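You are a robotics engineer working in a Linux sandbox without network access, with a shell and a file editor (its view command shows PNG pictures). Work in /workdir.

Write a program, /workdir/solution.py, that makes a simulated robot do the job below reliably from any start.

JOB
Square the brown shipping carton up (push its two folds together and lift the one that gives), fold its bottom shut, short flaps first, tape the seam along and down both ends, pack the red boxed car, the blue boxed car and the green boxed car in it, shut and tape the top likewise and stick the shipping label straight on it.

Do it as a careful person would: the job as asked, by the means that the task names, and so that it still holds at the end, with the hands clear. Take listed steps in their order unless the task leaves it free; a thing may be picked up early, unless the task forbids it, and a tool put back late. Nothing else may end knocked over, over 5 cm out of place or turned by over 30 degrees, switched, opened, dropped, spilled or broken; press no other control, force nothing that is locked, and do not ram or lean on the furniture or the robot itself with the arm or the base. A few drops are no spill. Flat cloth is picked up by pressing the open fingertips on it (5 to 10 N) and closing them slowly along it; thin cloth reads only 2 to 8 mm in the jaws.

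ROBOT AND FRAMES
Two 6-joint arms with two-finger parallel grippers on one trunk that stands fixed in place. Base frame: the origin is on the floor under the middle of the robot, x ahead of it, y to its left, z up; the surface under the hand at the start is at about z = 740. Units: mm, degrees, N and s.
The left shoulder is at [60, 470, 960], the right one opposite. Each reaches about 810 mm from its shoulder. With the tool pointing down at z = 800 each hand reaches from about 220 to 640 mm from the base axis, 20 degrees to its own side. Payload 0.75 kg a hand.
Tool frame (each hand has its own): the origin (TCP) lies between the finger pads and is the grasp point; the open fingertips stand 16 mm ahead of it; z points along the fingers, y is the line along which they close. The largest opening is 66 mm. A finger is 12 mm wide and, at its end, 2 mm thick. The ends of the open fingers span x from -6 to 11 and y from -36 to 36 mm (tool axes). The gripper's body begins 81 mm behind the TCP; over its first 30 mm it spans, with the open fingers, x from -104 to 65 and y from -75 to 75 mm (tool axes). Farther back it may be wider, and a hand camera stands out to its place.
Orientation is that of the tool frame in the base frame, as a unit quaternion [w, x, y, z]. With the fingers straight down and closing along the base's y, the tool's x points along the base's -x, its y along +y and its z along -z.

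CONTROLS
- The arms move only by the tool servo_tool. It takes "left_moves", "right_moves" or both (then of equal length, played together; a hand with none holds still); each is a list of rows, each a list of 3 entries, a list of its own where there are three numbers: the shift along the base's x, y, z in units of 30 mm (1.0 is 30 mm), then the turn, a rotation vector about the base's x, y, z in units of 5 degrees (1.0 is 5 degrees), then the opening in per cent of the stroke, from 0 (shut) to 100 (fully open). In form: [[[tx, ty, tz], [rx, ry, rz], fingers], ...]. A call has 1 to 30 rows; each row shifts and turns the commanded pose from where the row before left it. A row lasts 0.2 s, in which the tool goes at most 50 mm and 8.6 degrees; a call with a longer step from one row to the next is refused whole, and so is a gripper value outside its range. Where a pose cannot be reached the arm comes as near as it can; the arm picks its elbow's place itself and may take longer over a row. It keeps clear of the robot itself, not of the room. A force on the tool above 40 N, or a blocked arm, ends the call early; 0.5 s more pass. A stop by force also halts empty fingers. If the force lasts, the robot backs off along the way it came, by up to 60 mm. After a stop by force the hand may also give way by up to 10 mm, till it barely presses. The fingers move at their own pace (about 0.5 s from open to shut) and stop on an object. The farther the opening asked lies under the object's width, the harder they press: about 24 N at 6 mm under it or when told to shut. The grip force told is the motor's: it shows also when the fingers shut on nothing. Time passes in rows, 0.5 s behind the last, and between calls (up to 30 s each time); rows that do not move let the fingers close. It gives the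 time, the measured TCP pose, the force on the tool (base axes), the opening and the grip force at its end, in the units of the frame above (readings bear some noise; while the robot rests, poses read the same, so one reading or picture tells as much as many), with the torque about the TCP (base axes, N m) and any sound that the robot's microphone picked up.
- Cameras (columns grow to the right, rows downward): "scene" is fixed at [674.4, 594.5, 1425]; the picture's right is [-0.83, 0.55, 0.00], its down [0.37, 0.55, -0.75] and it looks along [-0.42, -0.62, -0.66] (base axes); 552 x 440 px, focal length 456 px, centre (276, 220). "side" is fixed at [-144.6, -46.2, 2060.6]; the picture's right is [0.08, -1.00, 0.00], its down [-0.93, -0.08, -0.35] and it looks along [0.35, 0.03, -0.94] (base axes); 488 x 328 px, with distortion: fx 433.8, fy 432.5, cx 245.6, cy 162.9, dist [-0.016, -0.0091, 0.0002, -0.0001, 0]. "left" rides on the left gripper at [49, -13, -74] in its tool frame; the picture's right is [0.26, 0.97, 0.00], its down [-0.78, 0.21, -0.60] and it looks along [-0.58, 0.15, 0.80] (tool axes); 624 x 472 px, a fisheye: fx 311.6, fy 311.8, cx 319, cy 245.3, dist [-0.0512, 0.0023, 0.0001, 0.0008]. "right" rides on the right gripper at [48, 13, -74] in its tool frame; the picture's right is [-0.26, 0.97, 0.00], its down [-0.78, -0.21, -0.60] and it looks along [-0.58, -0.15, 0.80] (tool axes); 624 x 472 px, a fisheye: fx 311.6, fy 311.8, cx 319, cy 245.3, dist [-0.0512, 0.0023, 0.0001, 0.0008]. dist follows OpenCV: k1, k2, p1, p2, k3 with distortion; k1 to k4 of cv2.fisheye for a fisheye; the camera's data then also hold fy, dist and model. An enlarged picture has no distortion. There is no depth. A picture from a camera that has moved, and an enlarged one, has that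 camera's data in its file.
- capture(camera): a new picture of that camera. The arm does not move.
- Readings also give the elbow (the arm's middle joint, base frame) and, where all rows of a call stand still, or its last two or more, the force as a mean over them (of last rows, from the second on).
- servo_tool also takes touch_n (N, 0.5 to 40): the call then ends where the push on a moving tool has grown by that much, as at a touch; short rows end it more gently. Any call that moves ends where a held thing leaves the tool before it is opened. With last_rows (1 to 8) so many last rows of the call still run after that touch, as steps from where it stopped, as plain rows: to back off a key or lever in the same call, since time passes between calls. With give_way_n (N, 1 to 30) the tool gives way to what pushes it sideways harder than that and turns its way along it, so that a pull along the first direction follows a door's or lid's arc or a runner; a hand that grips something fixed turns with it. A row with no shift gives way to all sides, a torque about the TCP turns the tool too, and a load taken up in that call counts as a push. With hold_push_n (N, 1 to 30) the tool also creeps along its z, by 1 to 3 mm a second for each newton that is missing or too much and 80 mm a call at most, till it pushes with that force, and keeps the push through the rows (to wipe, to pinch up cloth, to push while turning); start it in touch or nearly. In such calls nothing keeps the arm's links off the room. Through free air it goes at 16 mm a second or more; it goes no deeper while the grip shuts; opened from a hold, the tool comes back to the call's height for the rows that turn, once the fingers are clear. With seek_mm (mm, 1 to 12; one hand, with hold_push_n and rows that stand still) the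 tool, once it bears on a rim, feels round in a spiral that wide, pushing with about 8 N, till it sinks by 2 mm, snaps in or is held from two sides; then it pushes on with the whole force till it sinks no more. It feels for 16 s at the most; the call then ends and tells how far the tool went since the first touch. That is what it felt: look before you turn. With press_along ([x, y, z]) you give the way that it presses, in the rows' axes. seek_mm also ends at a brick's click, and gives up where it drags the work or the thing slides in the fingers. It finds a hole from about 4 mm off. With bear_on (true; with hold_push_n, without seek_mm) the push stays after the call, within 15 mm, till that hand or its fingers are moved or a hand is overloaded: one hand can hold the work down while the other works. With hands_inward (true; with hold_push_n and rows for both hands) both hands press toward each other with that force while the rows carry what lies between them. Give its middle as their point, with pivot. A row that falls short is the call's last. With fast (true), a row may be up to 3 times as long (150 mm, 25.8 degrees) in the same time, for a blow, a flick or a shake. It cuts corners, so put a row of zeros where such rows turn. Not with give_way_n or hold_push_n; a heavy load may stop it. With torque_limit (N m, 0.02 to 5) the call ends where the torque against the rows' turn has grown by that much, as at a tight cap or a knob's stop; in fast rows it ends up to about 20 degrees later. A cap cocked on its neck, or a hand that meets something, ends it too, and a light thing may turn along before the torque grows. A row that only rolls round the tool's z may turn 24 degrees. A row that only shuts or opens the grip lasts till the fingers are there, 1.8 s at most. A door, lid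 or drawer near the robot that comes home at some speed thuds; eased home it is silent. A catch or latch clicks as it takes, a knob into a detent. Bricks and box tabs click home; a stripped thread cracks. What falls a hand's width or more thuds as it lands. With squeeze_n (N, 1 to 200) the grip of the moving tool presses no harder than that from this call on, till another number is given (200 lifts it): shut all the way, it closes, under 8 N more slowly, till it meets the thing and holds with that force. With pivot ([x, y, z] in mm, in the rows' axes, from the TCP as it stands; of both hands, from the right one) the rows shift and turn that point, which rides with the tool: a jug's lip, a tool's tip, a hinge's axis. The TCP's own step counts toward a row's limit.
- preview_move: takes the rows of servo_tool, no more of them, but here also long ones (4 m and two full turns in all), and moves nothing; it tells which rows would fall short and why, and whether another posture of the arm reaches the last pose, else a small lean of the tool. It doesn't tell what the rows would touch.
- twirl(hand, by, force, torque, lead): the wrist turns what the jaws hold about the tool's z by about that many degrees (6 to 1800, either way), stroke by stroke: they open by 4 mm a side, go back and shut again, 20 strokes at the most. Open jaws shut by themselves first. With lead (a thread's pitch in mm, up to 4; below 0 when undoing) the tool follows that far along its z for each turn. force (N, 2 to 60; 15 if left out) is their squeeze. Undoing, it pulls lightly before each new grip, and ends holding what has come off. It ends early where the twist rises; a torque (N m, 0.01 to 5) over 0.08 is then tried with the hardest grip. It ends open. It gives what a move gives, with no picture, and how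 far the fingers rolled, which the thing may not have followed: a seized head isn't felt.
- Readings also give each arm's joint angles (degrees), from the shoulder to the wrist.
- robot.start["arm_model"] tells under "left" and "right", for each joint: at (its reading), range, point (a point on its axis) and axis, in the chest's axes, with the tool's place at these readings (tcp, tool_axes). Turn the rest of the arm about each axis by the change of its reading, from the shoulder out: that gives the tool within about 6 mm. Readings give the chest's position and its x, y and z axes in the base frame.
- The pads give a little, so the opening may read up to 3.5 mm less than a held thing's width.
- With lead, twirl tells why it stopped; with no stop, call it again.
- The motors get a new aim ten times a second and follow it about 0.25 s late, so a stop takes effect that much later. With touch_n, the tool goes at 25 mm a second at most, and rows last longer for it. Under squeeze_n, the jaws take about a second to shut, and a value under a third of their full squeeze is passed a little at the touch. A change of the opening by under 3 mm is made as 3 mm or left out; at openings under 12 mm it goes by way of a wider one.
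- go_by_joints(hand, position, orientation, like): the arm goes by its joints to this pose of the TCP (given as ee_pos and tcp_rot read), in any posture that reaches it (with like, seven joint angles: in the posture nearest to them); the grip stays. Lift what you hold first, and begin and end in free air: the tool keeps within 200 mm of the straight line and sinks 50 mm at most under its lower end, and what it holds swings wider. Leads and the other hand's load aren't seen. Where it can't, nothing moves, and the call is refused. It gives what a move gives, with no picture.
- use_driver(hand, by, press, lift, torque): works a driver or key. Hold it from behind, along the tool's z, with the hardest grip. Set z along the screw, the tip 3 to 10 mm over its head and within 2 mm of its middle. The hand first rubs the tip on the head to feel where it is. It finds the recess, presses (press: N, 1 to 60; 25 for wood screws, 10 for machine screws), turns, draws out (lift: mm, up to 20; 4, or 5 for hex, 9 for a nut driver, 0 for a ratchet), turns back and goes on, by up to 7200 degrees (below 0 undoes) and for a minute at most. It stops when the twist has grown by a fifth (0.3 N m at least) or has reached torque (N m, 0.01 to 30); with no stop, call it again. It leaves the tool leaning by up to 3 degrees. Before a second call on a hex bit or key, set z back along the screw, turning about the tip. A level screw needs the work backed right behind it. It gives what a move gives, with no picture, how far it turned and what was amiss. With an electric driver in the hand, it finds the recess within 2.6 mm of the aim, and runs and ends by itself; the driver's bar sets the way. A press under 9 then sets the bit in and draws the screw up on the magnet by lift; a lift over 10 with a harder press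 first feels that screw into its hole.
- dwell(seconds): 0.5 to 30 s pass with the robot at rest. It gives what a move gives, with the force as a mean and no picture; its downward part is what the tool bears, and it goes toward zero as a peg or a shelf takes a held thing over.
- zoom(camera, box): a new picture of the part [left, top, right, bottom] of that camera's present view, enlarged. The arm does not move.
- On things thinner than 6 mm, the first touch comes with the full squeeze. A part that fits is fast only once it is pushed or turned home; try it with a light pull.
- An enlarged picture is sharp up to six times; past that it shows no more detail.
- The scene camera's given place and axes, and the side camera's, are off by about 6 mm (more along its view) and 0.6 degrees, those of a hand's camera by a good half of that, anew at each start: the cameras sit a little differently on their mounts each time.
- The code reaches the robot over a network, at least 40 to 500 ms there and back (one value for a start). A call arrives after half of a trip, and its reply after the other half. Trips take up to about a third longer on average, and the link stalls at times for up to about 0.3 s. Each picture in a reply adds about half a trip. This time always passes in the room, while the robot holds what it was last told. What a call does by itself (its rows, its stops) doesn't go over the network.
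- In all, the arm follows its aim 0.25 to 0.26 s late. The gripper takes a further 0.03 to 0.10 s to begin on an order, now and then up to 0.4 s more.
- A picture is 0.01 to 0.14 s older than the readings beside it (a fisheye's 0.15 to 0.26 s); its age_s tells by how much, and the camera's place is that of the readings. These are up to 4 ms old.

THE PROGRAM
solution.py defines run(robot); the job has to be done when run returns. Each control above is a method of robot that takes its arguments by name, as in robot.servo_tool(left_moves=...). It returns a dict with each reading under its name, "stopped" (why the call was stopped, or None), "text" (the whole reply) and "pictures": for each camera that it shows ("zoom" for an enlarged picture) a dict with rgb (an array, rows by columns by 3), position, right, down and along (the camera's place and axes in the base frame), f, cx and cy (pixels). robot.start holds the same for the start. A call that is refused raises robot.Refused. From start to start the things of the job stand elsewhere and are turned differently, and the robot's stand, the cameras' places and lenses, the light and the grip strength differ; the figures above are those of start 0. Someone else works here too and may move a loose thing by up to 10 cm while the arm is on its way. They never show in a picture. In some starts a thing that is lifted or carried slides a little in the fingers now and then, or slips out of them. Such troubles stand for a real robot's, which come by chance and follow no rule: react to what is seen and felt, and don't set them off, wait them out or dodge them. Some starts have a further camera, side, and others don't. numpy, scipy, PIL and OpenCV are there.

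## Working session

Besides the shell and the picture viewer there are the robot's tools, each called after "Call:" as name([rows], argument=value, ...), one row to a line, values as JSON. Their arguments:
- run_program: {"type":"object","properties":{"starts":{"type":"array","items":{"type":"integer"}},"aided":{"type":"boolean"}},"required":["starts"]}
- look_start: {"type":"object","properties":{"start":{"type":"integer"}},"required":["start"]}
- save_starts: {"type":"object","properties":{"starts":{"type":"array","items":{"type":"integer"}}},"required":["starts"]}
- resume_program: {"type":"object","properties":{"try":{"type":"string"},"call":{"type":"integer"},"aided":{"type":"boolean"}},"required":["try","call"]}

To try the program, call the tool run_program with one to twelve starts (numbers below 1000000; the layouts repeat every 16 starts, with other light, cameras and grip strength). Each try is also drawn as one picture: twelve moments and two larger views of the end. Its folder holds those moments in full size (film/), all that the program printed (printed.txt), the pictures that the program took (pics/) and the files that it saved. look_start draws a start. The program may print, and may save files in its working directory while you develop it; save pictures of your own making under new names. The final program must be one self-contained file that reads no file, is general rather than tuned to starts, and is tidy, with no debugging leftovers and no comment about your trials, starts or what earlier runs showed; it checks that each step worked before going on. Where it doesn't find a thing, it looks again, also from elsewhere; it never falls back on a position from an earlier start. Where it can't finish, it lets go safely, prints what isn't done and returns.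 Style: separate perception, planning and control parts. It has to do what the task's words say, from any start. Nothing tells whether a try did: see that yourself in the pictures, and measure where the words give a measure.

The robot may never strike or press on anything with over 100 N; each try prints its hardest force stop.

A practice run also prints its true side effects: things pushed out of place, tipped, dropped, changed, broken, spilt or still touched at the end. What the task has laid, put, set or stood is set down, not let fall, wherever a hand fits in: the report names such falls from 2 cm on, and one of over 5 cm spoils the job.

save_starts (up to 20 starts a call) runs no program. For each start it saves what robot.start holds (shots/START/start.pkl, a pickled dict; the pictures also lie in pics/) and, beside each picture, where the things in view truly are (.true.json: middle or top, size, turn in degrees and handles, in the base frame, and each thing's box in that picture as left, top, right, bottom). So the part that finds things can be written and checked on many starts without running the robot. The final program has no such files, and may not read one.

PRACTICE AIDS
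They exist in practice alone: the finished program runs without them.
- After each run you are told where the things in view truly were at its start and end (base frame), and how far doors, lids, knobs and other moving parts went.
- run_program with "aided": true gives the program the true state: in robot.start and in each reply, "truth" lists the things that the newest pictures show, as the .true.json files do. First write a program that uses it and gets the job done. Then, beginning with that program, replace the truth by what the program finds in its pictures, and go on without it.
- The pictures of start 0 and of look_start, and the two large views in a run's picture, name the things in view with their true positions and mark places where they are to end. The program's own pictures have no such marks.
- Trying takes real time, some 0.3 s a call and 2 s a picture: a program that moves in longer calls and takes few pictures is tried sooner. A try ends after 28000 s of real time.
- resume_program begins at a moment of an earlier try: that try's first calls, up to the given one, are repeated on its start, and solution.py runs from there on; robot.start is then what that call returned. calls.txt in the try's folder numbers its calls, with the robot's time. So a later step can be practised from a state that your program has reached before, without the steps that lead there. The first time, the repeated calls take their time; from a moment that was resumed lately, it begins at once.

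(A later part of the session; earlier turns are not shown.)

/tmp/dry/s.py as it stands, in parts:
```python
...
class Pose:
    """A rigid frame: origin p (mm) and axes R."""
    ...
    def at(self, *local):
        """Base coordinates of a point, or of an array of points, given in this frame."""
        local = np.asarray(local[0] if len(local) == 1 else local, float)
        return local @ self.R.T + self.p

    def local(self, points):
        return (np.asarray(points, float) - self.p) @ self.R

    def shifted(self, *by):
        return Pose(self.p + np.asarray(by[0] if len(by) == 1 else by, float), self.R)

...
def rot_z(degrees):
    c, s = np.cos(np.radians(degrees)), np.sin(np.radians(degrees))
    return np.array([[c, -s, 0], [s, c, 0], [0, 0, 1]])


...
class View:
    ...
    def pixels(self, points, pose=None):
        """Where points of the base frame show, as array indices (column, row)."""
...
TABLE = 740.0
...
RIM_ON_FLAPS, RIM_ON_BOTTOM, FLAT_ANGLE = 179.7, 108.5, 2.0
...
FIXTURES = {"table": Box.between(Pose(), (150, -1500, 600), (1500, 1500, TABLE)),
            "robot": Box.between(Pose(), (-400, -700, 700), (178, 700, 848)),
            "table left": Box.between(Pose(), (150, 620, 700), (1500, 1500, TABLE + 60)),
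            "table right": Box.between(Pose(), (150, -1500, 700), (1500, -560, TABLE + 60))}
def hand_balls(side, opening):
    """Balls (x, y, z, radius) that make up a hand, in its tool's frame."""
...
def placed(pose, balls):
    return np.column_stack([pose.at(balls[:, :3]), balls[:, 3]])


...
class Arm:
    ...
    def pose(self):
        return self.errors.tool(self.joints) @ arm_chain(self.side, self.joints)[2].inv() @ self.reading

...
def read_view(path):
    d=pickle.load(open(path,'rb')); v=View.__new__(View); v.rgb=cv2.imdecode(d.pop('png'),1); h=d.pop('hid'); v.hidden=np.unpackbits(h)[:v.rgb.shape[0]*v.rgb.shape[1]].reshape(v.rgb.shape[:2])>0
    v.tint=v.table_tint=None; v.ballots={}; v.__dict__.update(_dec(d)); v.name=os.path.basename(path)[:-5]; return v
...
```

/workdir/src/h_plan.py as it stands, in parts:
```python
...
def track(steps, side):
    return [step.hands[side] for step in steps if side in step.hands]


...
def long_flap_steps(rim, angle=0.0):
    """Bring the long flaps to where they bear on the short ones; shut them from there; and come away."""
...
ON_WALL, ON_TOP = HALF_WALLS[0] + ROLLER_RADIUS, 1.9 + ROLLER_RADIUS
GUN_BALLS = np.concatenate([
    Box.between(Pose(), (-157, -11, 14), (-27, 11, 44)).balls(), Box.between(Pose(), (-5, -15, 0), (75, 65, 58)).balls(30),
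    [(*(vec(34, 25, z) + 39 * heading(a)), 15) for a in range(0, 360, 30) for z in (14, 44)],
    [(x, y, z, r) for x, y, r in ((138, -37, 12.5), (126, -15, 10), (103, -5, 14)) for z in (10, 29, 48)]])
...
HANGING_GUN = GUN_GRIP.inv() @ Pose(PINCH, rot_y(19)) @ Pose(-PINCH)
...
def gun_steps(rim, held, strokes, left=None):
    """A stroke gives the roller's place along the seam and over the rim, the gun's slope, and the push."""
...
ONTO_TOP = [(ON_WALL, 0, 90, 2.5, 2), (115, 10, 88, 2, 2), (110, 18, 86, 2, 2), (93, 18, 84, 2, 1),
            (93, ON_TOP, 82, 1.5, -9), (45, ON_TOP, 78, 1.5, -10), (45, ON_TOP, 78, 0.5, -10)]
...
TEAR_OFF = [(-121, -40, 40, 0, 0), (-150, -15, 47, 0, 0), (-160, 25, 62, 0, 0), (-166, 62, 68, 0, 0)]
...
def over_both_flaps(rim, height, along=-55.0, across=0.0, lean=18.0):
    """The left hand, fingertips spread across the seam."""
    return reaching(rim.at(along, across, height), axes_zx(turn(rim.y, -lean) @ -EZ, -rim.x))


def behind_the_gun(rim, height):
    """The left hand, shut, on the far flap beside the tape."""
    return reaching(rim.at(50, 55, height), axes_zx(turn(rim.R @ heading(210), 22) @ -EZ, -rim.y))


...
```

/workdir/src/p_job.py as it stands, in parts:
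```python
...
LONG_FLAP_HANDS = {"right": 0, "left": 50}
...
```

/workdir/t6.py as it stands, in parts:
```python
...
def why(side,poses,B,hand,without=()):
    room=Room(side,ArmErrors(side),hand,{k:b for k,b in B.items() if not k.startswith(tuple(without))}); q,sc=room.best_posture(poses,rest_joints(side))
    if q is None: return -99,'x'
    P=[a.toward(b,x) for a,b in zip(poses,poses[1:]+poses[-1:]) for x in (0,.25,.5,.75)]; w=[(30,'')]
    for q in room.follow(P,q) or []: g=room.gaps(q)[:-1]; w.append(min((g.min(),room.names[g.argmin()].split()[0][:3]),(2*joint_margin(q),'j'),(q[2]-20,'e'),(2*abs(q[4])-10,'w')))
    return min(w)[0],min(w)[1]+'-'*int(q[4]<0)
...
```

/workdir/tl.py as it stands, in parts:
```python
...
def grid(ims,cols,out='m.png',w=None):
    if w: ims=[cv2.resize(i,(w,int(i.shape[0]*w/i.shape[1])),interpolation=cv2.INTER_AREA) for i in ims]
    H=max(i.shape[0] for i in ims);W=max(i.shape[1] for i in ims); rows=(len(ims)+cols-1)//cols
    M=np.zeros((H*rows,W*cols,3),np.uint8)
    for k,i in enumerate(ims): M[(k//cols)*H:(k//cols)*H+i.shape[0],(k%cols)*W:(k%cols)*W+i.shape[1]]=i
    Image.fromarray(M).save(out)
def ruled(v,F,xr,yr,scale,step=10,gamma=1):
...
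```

View /workdir/m.png

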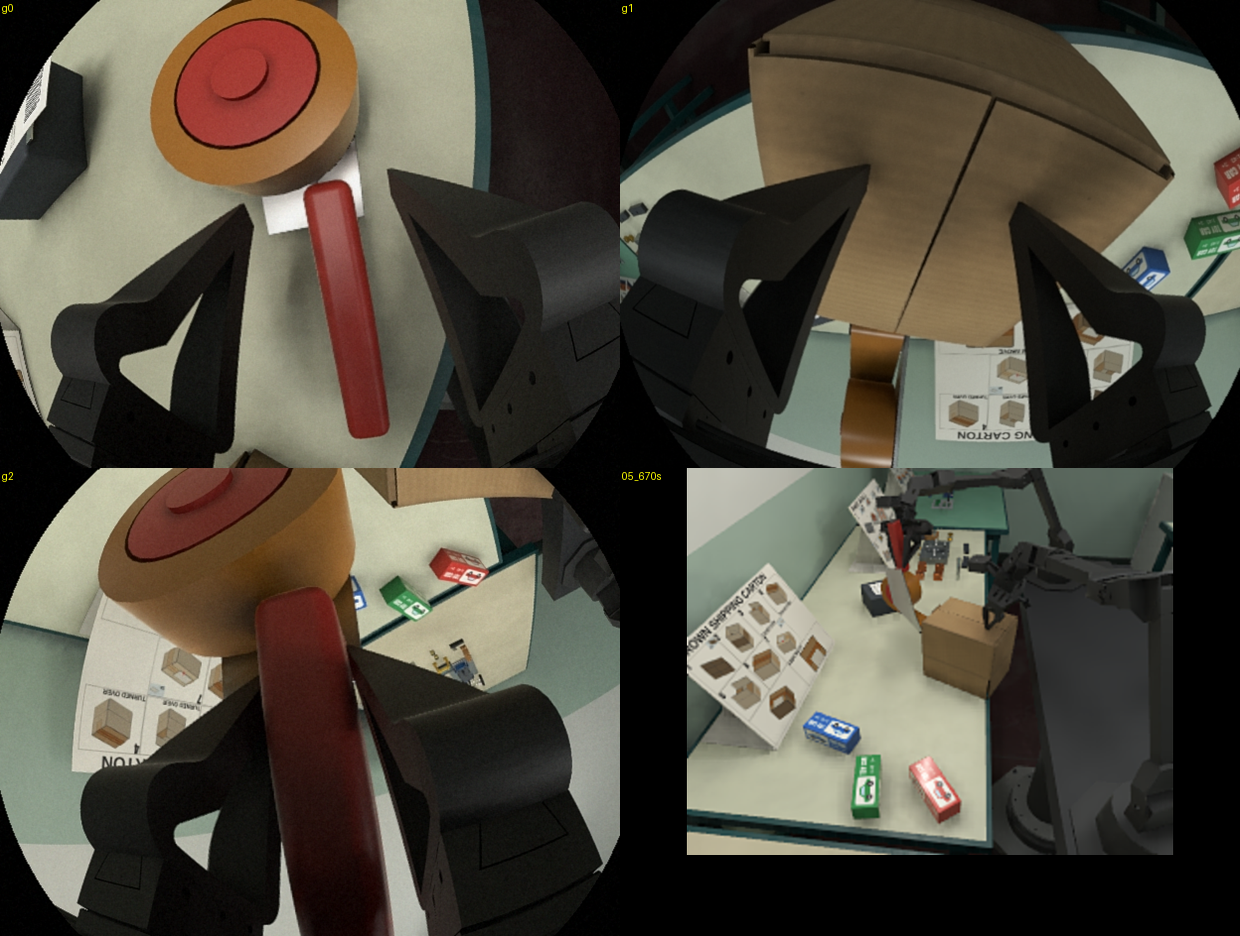

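```bash
cd /workdir && for f in runs/*/log.txt; do g=$(grep -E "grip right 0 (2[0-9]|19)\." $f | awk '{print $4}' | tr '\n' ' '); c=$(grep -E "grip left 34" $f | awk '{print $4}' | tr '\n' ' '); [ -n "$g$c" ] && echo "${f:5:12} $g | $c"; done | tail -22; head -5 runs/107_start33/calls.txt; grep -n -A16 "^def hand_balls" src/f_space.py; sed -n 1,30p src/f_space.py
```

```text
081_start1/l 21.9  | 
084_start1/l 21.9 21.9  | 50.1 50.1 50.1 
085_start1/l 21.9  | 
086_start0/l 28.2 28.5 28.3  | 
086_start2/l 21.9  | 
091_start10/ 21.9  | 50.1 50.1 50.1 50.1 
091_start2/l 21.9  | 
107_start32/ 23.3 23.4  | 55.8 55.1 54.9 50.0 50.0 50.0 
107_start33/ 22.0 21.8  | 50.5 50.4 50.5 
107_start34/ 21.9 21.9 21.9 21.9  | 50.0 50.0 50.0 
107_start35/ 21.8  | 
107_start36/ 21.9 21.9 21.9  | 50.2 50.2 50.2 
107_start37/ 21.7 22.0  | 50.0 50.0 50.0 
108_start33/ 21.8  | 
109_start33/ 22.0  | 
110_start33/ 22.0  | 
1 2.0 s go_by_joints
2 4.2 s go_by_joints
3 4.5 s capture
4 5.0 s capture
5 9.8 s servo_tool
29:def hand_balls(side, opening):
30-    """Balls (x, y, z, radius) that make up a hand, in its tool's frame."""
31-    finger = [(0, 1.2, 15.5, 1.5), (7, 1.2, 15.5, 1.5), (-1, 3, 8, 3.3), (7, 3, 8, 3.3), (-4, 6, -3, 6), (7, 6, -3, 6),
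32-              (-7, 10, -17, 9), (7, 10, -17, 9), (-10, 15, -34, 12), (9, 15, -34, 12), (-15, 18, -56, 13),
33-              (16, 18, -56, 13)]
34-    balls = [(x, s * (opening / 2 + y), z, r) for x, y, z, r in finger for s in (-1, 1)]
35-    balls += [(x, y, -86, 18) for x in (-15, 8) for y in np.linspace(-60, 60, 7)]
36-    balls += [(-52, 0, -110, 20), (-72, 0, -100, 24), (-84, 0, -108, 24), (28, 10 * SIDE[side], -84, 10),
37-              (48.5, 13 * SIDE[side], -74, 14)]
38-    return np.array(balls + [(0, 0, z, 35) for z in (-120, -147, -174, -198)], float)
39-
40-
41-def placed(pose, balls):
42-    return np.column_stack([pose.at(balls[:, :3]), balls[:, 3]])
43-
44-
45-def arm_balls(side, joints, errors, hand):


# ---------------------------------------------------------------- planning: room and routes

class Box:
    """A block about the origin of a frame."""

    def __init__(self, frame, size):
        self.frame, self.half = frame, np.asarray(size, float) / 2

    @classmethod
    def between(cls, frame, low, high):
        return cls(frame @ Pose(np.add(low, high) / 2), np.subtract(high, low))

    def balls(self, spacing=22.0):
        """Balls (x, y, z, radius) that fill the block."""
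        radius = min(self.half.min(), spacing * 0.7)
        axes = [np.linspace(-h, h, int(np.ceil(2 * h / spacing)) + 1) for h in self.half - radius]
        points = self.frame.at(np.stack(np.meshgrid(*axes), -1).reshape(-1, 3))
        return np.column_stack([points, np.full(len(points), radius)])


FIXTURES = {"table": Box.between(Pose(), (150, -1500, 600), (1500, 1500, TABLE)),
            "robot": Box.between(Pose(), (-400, -700, 700), (178, 700, 848)),
            "table left": Box.between(Pose(), (150, 620, 700), (1500, 1500, TABLE + 60)),
            "table right": Box.between(Pose(), (150, -1500, 700), (1500, -560, TABLE + 60))}


def hand_balls(side, opening):
    """Balls (x, y, z, radius) that make up a hand, in its tool's frame."""
```

```bash
cd /workdir && cat tl.py | head -40; cat t6.py | head -60; grep -n "fit find tape" runs/107_start3[3-7]/log.txt | cut -c1-150 | head
```

```text
import sys,glob,os,json
exec(''.join(open(f).read() for f in sorted(glob.glob('/workdir/src/[a-z]_*.py')))+open('/workdir/src/dev.py').read())
def rectify(v, frame, xr, yr, scale=2):
    xs=np.arange(xr[0],xr[1],1/scale); ys=np.arange(yr[1],yr[0],-1/scale)
    X,Y=np.meshgrid(xs,ys); P=frame.at(np.stack([X,Y,0*X],-1))
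    px=v.pixels(P).astype(np.float32)
    return cv2.remap(v.rgb,px[...,0],px[...,1],cv2.INTER_CUBIC)
def grid(ims,cols,out='m.png',w=None):
    if w: ims=[cv2.resize(i,(w,int(i.shape[0]*w/i.shape[1])),interpolation=cv2.INTER_AREA) for i in ims]
    H=max(i.shape[0] for i in ims);W=max(i.shape[1] for i in ims); rows=(len(ims)+cols-1)//cols
    M=np.zeros((H*rows,W*cols,3),np.uint8)
    for k,i in enumerate(ims): M[(k//cols)*H:(k//cols)*H+i.shape[0],(k%cols)*W:(k%cols)*W+i.shape[1]]=i
    Image.fromarray(M).save(out)
def ruled(v,F,xr,yr,scale,step=10,gamma=1):
    im=rectify(v,F,xr,yr,scale); im=(255*(im/255)**gamma).astype(np.uint8); o=im.copy()
    for x in range(int(np.ceil(xr[0]/step))*step,xr[1],step):
        X=int((x-xr[0])*scale); cv2.line(o,(X,0),(X,9999),(255,0,0) if x==0 else (0,255,255),1)
    for y in range(int(np.ceil(yr[0]/step))*step,yr[1],step):
        Y=int((yr[1]-y)*scale); cv2.line(o,(0,Y),(9999,Y),(255,0,0) if y==0 else (0,255,255),1)
    im=cv2.addWeighted(im,.75,o,.25,0)
    for x in range(int(np.ceil(xr[0]/step/2))*step*2,xr[1],step*2): cv2.putText(im,str(x),(int((x-xr[0])*scale),10),0,.35,(255,255,0))
    for y in range(int(np.ceil(yr[0]/step/2))*step*2,yr[1],step*2): cv2.putText(im,str(y),(0,int((yr[1]-y)*scale)),0,.35,(255,255,0))
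    return im
def last(): return sorted(glob.glob('/workdir/runs/*'))[-1]+'/'
def layout(d):
    L=pickle.load(open(d+'/layout.pkl','rb')); L['C']=_dec(L['C']); L['V']={os.path.basename(f)[:-5]:read_view(f) for f in sorted(glob.glob(d+'/*.view'))}
    W={}
    for n,v in L['V'].items():
        if v.table_tint is None: v.table_tint=W[v.camera]=W[v.camera] if v.camera in W else table_tint(v)
    return L
def tpose(t): return Pose(t['centre'],rot_z(t['yaw']))
def tgun(t):
    c,h=vec(*t['centre']),vec(*t['handles'][0]); R=rot_z(t['yaw']); return Pose((c+h)/2-R@vec(-47,8.5,29),R)

def overlay(v,shape,frame,bal=None,crop=True,size=300):
    im=v.rgb.copy() if bal is None else cv2.cvtColor((127+127*ballot(v,bal)).astype(np.uint8),cv2.COLOR_GRAY2RGB); K=3
    im=cv2.resize(im,None,fx=K,fy=K,interpolation=cv2.INTER_CUBIC); A=[]
    for part in shape:
        for px in v.pixels(frame.at(part.rings)): cv2.polylines(im,[np.int32((px+.5)*K)],True,(255,0,255),1,cv2.LINE_AA); A.append(px)
    if crop:
from tl import *
LAY=pickle.load(open('layouts.pkl','rb'))
def setup(s):
    L={k:Pose(v[:3],rot_z(v[3])) for k,v in LAY[s].items()}; B=dict(FIXTURES)
    for n in L:
        if n!='flat': B.update({f'{n} {k}':b for k,b in (leaflet_boxes if n=='leaflet' else THINGS[n].boxes)(L[n]).items()})
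    return L,B
def why(side,poses,B,hand,without=()):
    room=Room(side,ArmErrors(side),hand,{k:b for k,b in B.items() if not k.startswith(tuple(without))}); q,sc=room.best_posture(poses,rest_joints(side))
    if q is None: return -99,'x'
    P=[a.toward(b,x) for a,b in zip(poses,poses[1:]+poses[-1:]) for x in (0,.25,.5,.75)]; w=[(30,'')]
    for q in room.follow(P,q) or []: g=room.gaps(q)[:-1]; w.append(min((g.min(),room.names[g.argmin()].split()[0][:3]),(2*joint_margin(q),'j'),(q[2]-20,'e'),(2*abs(q[4])-10,'w')))
    return min(w)[0],min(w)[1]+'-'*int(q[4]<0)
f=lambda r:'%3.0f%-4s'%r if r[0]>-99 else '  x    '
if __name__=='__main__':
  for s in range(16):
    L,B=setup(s); flat=L['flat']; o=f'{s:2d} L'
    for lean in (20,10,0,-10):
        o+=f(why('left',[beside_folds(flat,8,h,h,lean)['left'] for h in (50,3)],B,hand_balls('left',50),('table',)))
    o+=' R'
    for lean in (20,14,8,0):
        o+=f(why('right',[beside_folds(flat,8,50,50,lean)['right'],beside_folds(flat,8,4,4,lean)['right']]+track(opening_steps(flat,4,6,lean),'right'),B,hand_balls('right',50),('table',)))
    print(o)
runs/107_start33/log.txt:21:  fit find tape 0067r (382,-357,740)-70 d [-3.   3.1  2.2] a0.60 err(0,-1,0) 0 tilt0
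runs/107_start34/log.txt:19:  fit find tape 0066r (327,-217,740)-67 d [-2.8  3.2 -3.4] a0.55 err(6,-2,0) 1 tilt0
runs/107_start35/log.txt:19:  fit find tape 0068r (386,-406,740)-74 d [ 0.8 -1.3 -1.9] a0.79 err(5,-4,0) 1 tilt0
runs/107_start36/log.txt:20:  fit find tape 0069r (383,-319,740)-71 d [-1.9  6.1  1.1] a0.47 err(2,1,0) 2 tilt0
runs/107_start36/log.txt:22:  fit find tape 0069r (384,-320,740)-71 d [  8.7 -10.1   1.2] a0.51 err(3,0,0) 2 tilt0
runs/107_start37/log.txt:19:  fit find tape 0068r (380,-449,740)-79 d [0.  0.6 0.7] a0.86 err(2,-4,0) 1 tilt0
```

```bash
cd /workdir && python3 - <<'E'
from tl import *
ims=[]
for f in ('runs/107_start35/v0068right.view','runs/107_start37/v0068right.view'):
    v=read_view(f); F=Pose((386,-406,740),rot_z(-74)) if '35' in f else Pose((380,-449,740),rot_z(-79))
    print(F.local(v.pose.p))
    for z in (3,53):
        ims.append(ruled(v,F@Pose((0,0,z)),(-70,180),(-70,90),2.5,10,0.7))
grid(ims,2)
E
```

```text
[-95.8  91.5 247.9]
[-121.4   45.1  246.6]
```

View /workdir/m.png

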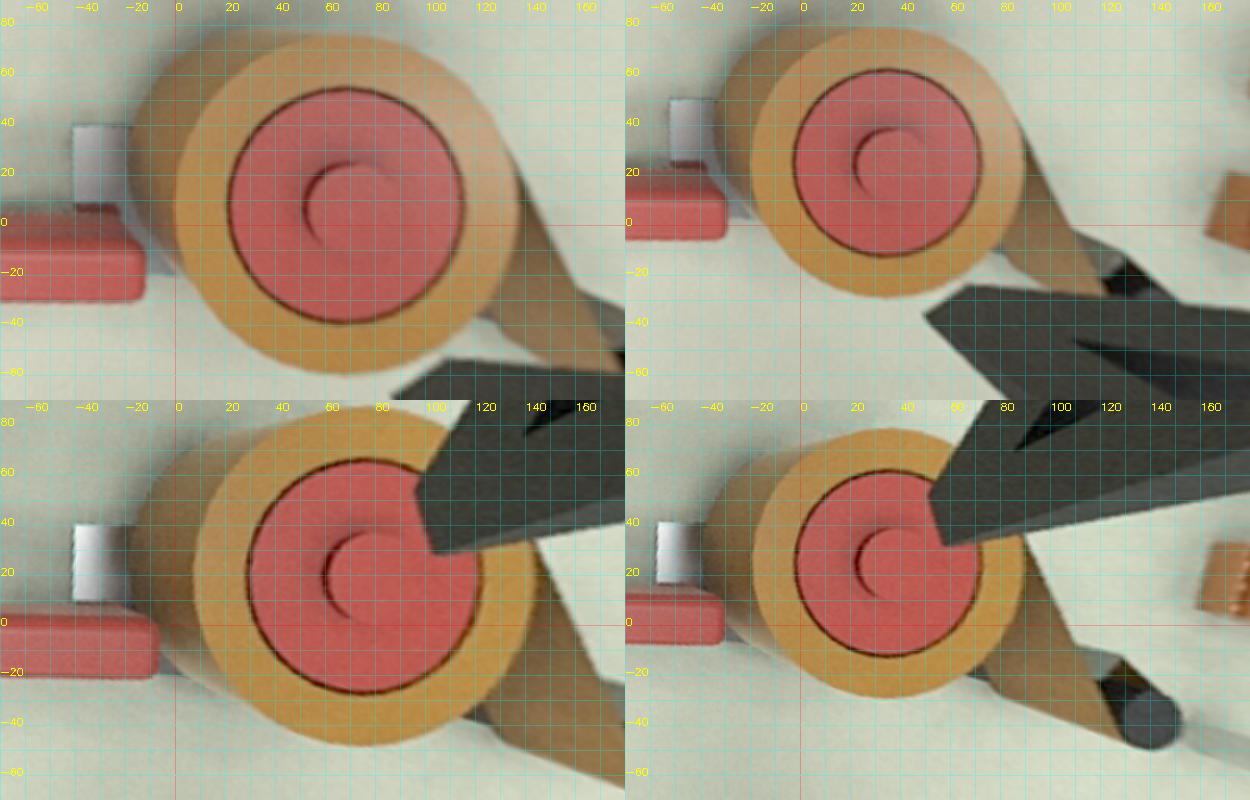

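```bash
cd /workdir && python3 - <<'E'
from tl import *
G={'35':Pose((386,-406,740),rot_z(-74)),'37':Pose((380,-449,740),rot_z(-79)),'34':Pose((327,-217,740),rot_z(-67)),'33':Pose((382,-357,740),rot_z(-70)),'36':Pose((384,-320,740),rot_z(-71))}
C=[]
for s,F in G.items():
    for f in sorted(glob.glob(f'runs/107_start{s}/v00*right.view')):
        v=read_view(f); n=F.at(130,-30,30); px=v.pixels(n); d=np.linalg.norm(v.pose.p-n)
        if 60<px[0]<560 and 60<px[1]<410 and (n-v.pose.p)@v.pose.z>0 and not v.hidden[int(px[1]),int(px[0])]:
            C.append((d,f,F.local(v.pose.p).round(),px))
C.sort(key=lambda c:c[0]); ims=[]
for d,f,p,px in C[:8]:
    v=read_view(f); h=int(75*312/d); x,y=map(int,px); im=v.rgb[max(0,y-h):y+h,max(0,x-h):x+h]; ims.append(cv2.resize((255*(im/255)**.7).astype(np.uint8),(310,310),interpolation=cv2.INTER_CUBIC)); print(int(d),f[9:],p)
grid(ims,4)
E
```

```text
220 start36/v0069right.view [129.  26. 243.]
238 start33/v0067right.view [122.  65. 248.]
340 start37/v0068right.view [-121.   45.  247.]
352 start34/v0052right.view [ 28.  54. 357.]
396 start36/v0053right.view [-96.  37. 348.]
425 start33/v0053right.view [-129.   47.  359.]
457 start35/v0054right.view [-180.   46.  358.]
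488 start37/v0054right.view [-227.   48.  355.]
```

View /workdir/m.png

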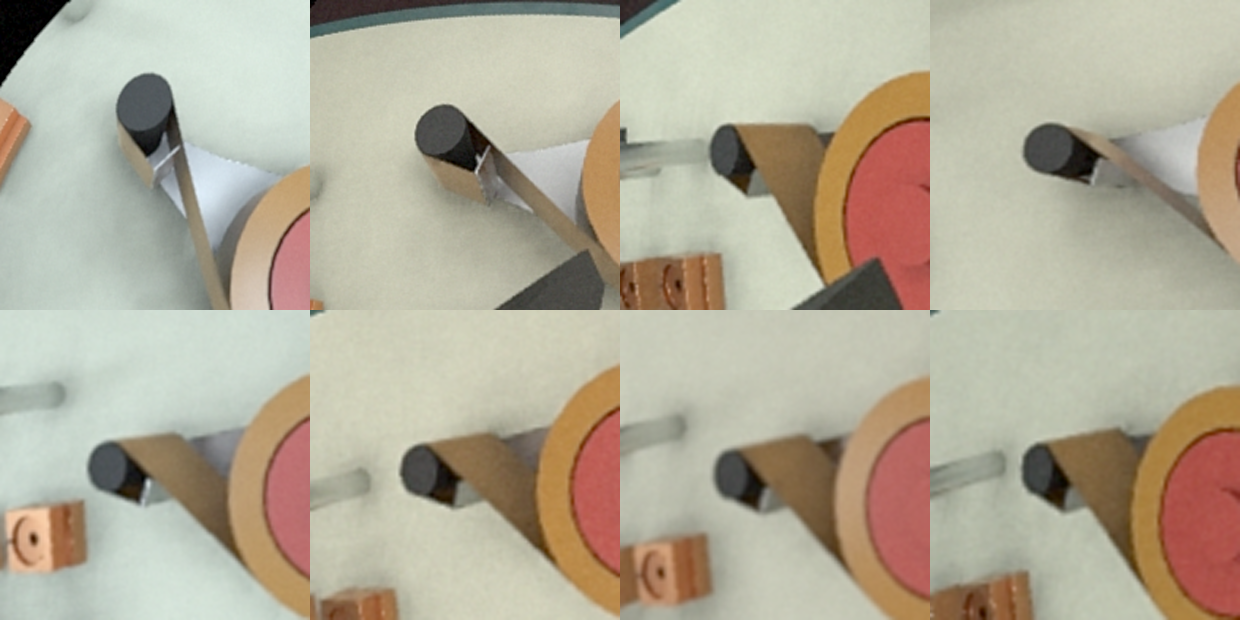

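```bash
cd /workdir && cat > /tmp/r1.py <<'E'
from t6 import *
B=dict(FIXTURES); hand=np.concatenate([hand_balls("right", 22), placed(HANGING_GUN, GUN_BALLS)])
for yaw in (-10,-24,-36,-48):
  for x,y in ((345,-35),(360,-70),(390,-35),(390,-80),(420,-60)):
    rim=Pose((x,y,TABLE+RIM_ON_FLAPS),rot_z(yaw)); o=f'{yaw} {x} {y} F'
    for s in (100,110,120,130):
        o+=f(why('right',track(gun_steps(rim,HANGING_GUN,[(132,-44,s,0,0),(ON_WALL,-44,s,0,0),(ON_WALL,0,s,0,0)]),'right'),B,hand))
    o+=' T'+f(why('right',track(gun_steps(rim,HANGING_GUN,ONTO_TOP),'right'),B,hand))+' N'
    for s in (37,28,20,12):
        o+=f(why('right',track(gun_steps(rim,HANGING_GUN,[(-124,-8,s,0,0),(-ON_WALL,-44,s,0,0),(-125,-44,s,0,0)]),'right'),B,hand))
    o+=' L'+f(why('left',[over_both_flaps(rim,h) for h in (65,3)],B,hand_balls('left',54)))+f(why('left',[behind_the_gun(rim,60).shifted(50*rim.y),behind_the_gun(rim,3)],B,hand_balls('left',0)))
    st=sum(long_flap_steps(rim,-20)[:2],[]); o+=' LF'+''.join(f(why(s,track(st,s),B,hand_balls(s,g))) for s,g in LONG_FLAP_HANDS.items())
    print(o)
E
python3 /tmp/r1.py
```

```text
-10 345 -35 F  x      x      x      x     T 10e    N 30     30     30     30     L 30     30     LF 30     30    
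-10 360 -70 F  x      x      x      x     T 16e    N 30     30     30     30     L 11e    30     LF 30     30    
-10 390 -35 F  x      x      x      x     T  x     N 30     30     30     30     L 26e    30     LF 30     30    
-10 390 -80 F  x      x      x      x     T  x     N 30     30     30     30     L  x     24e    LF 30     30    
-10 420 -60 F  x      x      x      x     T  x     N 30     30     30     30     L  x     20e    LF 30     30    
-24 345 -35 F 24e     5e     x      x     T 30     N 30     30     30     30     L 30     30     LF 30     30    
-24 360 -70 F 26e     4e     x      x     T 30     N 30     30     30     30     L 27e    24e    LF 30     30    
-24 390 -35 F  x      x      x      x     T 17e    N 30     30     30     30     L 30     25e    LF 30     30    
-24 390 -80 F  9e     x      x      x     T 30     N 30     30     30     30     L 13e     x     LF 30     30    
-24 420 -60 F  x      x      x      x     T  5e    N 30     30     30     30     L 17e     x     LF 30     28e   
-36 345 -35 F 30     30     30     30     T 30     N  x      x      x      x     L 30     23e    LF 30w    30    
-36 360 -70 F 30     30     30     26e    T 30     N 30     24e    18e     8j    L 30      x     LF 30     26e   
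-36 390 -35 F 30e    21e     8e     x     T 30     N  6e     x      x      x     L 30      x     LF 30     26e   
-36 390 -80 F 30     29e    18e     x     T 30     N 30     30     28e    21j    L 24e     x     LF 30      x    
-36 420 -60 F 20e     x      x      x     T 30     N 27e    22e    17e     9j    L 26e     x     LF 30      x    
-48 345 -35 F 30     30     30     30     T 30     N  x      x      x      x     L 30      x     LF  x      x    
-48 360 -70 F 30     30     30     30     T 30     N  x      x      x      x     L 30      x     LF  7j     x    
-48 390 -35 F 30     30     30     30     T 30     N  x      x      x      x     L 30      x     LF  x      x    
-48 390 -80 F 30     30     30     30     T 30     N  x      x      x      x     L 29e     x     LF 18w     x    
-48 420 -60 F 30     30     30     30     T 30     N  x      x      x      x     L 30e     x     LF 21w     x    
```

```bash
cd /workdir && cat > /tmp/r1.py <<'E'
from t6 import *
B=dict(FIXTURES); hand=np.concatenate([hand_balls("right", 22), placed(HANGING_GUN, GUN_BALLS)])
for yaw in (-24,-28,-32):
  for x,y in ((320,-30),(320,-55),(340,-30),(340,-55),(340,-75),(360,-55)):
    rim=Pose((x,y,TABLE+RIM_ON_FLAPS),rot_z(yaw)); o=f'{yaw} {x} {y} F'
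    for s in (110,118,126):
        o+=f(why('right',track(gun_steps(rim,HANGING_GUN,[(128,-44,s,0,0),(ON_WALL,-44,s,0,0),(ON_WALL,0,s,0,0)]),'right'),B,hand))
    o+=' N'
    for s in (28,20,12):
        o+=f(why('right',track(gun_steps(rim,HANGING_GUN,[(-124,-8,s,0,0),(-ON_WALL,-44,s,0,0),(-125,-44,s,0,0)]),'right'),B,hand))
    o+=' L'+f(why('left',[over_both_flaps(rim,h) for h in (65,3)],B,hand_balls('left',54)))+f(why('left',[behind_the_gun(rim,60).shifted(50*rim.y),behind_the_gun(rim,3)],B,hand_balls('left',0)))
    st=sum(long_flap_steps(rim,-20)[:2],[]); o+=' LF'+''.join(f(why(s,track(st,s),B,hand_balls(s,g))) for s,g in LONG_FLAP_HANDS.items())
    o+=' W'+f(why('right',track(gun_steps(rim,HANGING_GUN,[(128,-44,118,0,0),(ON_WALL,0,116,0,0),(93,18,84,0,0),(-82,14,55,0,0),(-124,-8,20,0,0),(-ON_WALL,-44,20,0,0)]+TEAR_OFF),'right'),B,hand))
    print(o)
E
python3 /tmp/r1.py; grep -h "chose best_place" runs/107*/log.txt | grep -E "\)-(18|24|30) " | cut -c1-80
```

```text
-24 320 -30 F 23e    10e     x     N 22rob  22rob  22rob  L 30     30     LF 30     30     W 14e   
-24 320 -55 F 29e    18e     x     N 22rob  22rob  22rob  L 30     30     LF 30     30     W 21e   
-24 340 -30 F  8e     x      x     N 30     30     30     L 30     30     LF 30     30     W  x    
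-24 340 -55 F 17e     x      x     N 30     30     30     L 30     30     LF 30     30     W  3e   
-24 340 -75 F 22e     6e     x     N 30     30     30     L 29e    29e    LF 30     30     W 11e   
-24 360 -55 F  x      x      x     N 30     30     30     L 30     30e    LF 30     30     W  x    
-28 320 -30 F 30     26e    18e    N 23rob  21e    13j    L 30     30     LF 30     30     W 20e   
-28 320 -55 F 30     30     23e    N 23rob  23rob  23rob  L 30     30     LF 30     30     W 28rob 
-28 340 -30 F 23e    13e     x     N 29e    25e    17j    L 30     30     LF 30     30     W 16e   
-28 340 -55 F 29e    20e     7e    N 30     30     30     L 30     30     LF 30     30     W 22e   
-28 340 -75 F 30     24e    12e    N 30     30     30     L 30     23e    LF 30     30     W 26e   
-28 360 -55 F 18e     x      x     N 30     30     30     L 30     23e    LF 30     30     W  6e   
-32 320 -30 F 30     30     30     N  2e     x      x     L 30     30     LF 30     30     W  x    
-32 320 -55 F 30     30     30     N 25e    19e    10j    L 30     30     LF 30     30     W 19e   
-32 340 -30 F 30     28e    21e    N  9e     x      x     L 30     30     LF 30     30     W  x    
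-32 340 -55 F 30     30     25e    N 28e    23e    15j    L 30     24e    LF 30     30     W 23e   
-32 340 -75 F 30     30     28e    N 30     30     27j    L 30     13e    LF 30     30     W 30    
-32 360 -55 F 29e    21e    11e    N 30     26e    19j    L 30     13e    LF 30     30     W 23e   
  chose best_place (345,-35,920)-24 20
  chose best_place (360,-35,848)-24 19
  chose best_place (345,-35,920)-24 20
  chose best_place (390,-55,848)-24 20
  chose best_place (387,-54,848)-24 20
  chose best_place (345,-35,920)-24 20
  chose best_place (360,-35,848)-24 19
  chose best_place (345,-35,920)-24 20
  chose best_place (345,-35,920)-24 20
  chose best_place (375,-35,848)-24 20
  chose best_place (372,-35,848)-24 20
  chose best_place (345,-35,920)-24 20
  chose best_place (375,-35,848)-24 20
  chose best_place (371,-35,848)-24 20
```

```bash
cd /workdir && sed -e 's/RIM_ON_FLAPS/RIM_ON_BOTTOM/; s/((320,-30),(320,-55),(340,-30),(340,-55),(340,-75),(360,-55))/((340,-55),(360,-55),(380,-55),(360,-80),(380,-80),(400,-70))/; s/(28,20,12)/(36,28,20)/; s/(-24,-28,-32)/(-26,-30,-34)/; s/,20,0,0)/,26,0,0)/g' /tmp/r1.py > /tmp/r2.py; python3 /tmp/r2.py
```

```text
-26 340 -55 F 30     30     18e    N 14rob   6rob  -3rob  L 30     30     LF 30-    30     W  3rob 
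-26 360 -55 F 30     19e     x     N 18rob   8rob  -3rob  L 30     30     LF 22j    30     W  8rob 
-26 380 -55 F 20e     x      x     N 26rob  13rob  -1rob  L 30     30e    LF 27j    30     W  x    
-26 360 -80 F 30     24e     5e    N 18rob   8rob  -3rob  L 30     26e    LF 21j    30     W  8rob 
-26 380 -80 F 26e     7e     x     N 26rob  13rob  -1rob  L 30     17e    LF 26j    30     W 11e   
-26 400 -70 F  8e     x      x     N 30     25rob   3rob  L 30     11e    LF 30     28j    W  x    
-30 340 -55 F 30     30     30     N 14rob   6rob  -3rob  L 30     30     LF 30-    30     W  4rob 
-30 360 -55 F 30     30     21e    N 21rob  10rob  -2rob  L 30     30     LF 30-    30     W  8rob 
-30 380 -55 F 30     20e     x     N 29rob  15rob   1rob  L 30     24e    LF 21j    29j    W 16rob 
-30 360 -80 F 30     30     25e    N 21rob  10rob  -2rob  L 30     20e    LF 30-    30     W  8rob 
-30 380 -80 F 30     25e     8e    N 29rob  15rob   1rob  L 30      8e    LF 30-    24j    W 16rob 
-30 400 -70 F 24e     5e     x     N 30     29rob   3rob  L 30      x     LF 25j    18j    W 10e   
-34 340 -55 F 30     30     30     N 15rob   6rob  -3rob  L 30     30     LF 30-    30     W  4rob 
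-34 360 -55 F 30     30     30     N 23rob  11rob  -1rob  L 30     26e    LF 30-    27j    W  9rob 
-34 380 -55 F 30     30     23e    N 30     19rob   3rob  L 30     15e    LF 30-    19j    W 21rob 
-34 360 -80 F 30     30     30     N 23rob  11rob  -1rob  L 30     13e    LF 30-    21j    W  9rob 
-34 380 -80 F 30     30     27e    N 30     19rob   3rob  L 30      x     LF 30-    12j    W 21rob 
-34 400 -70 F 30     24e     9e    N 30     30      3rob  L 30      x     LF 30-     x     W 27e   
```

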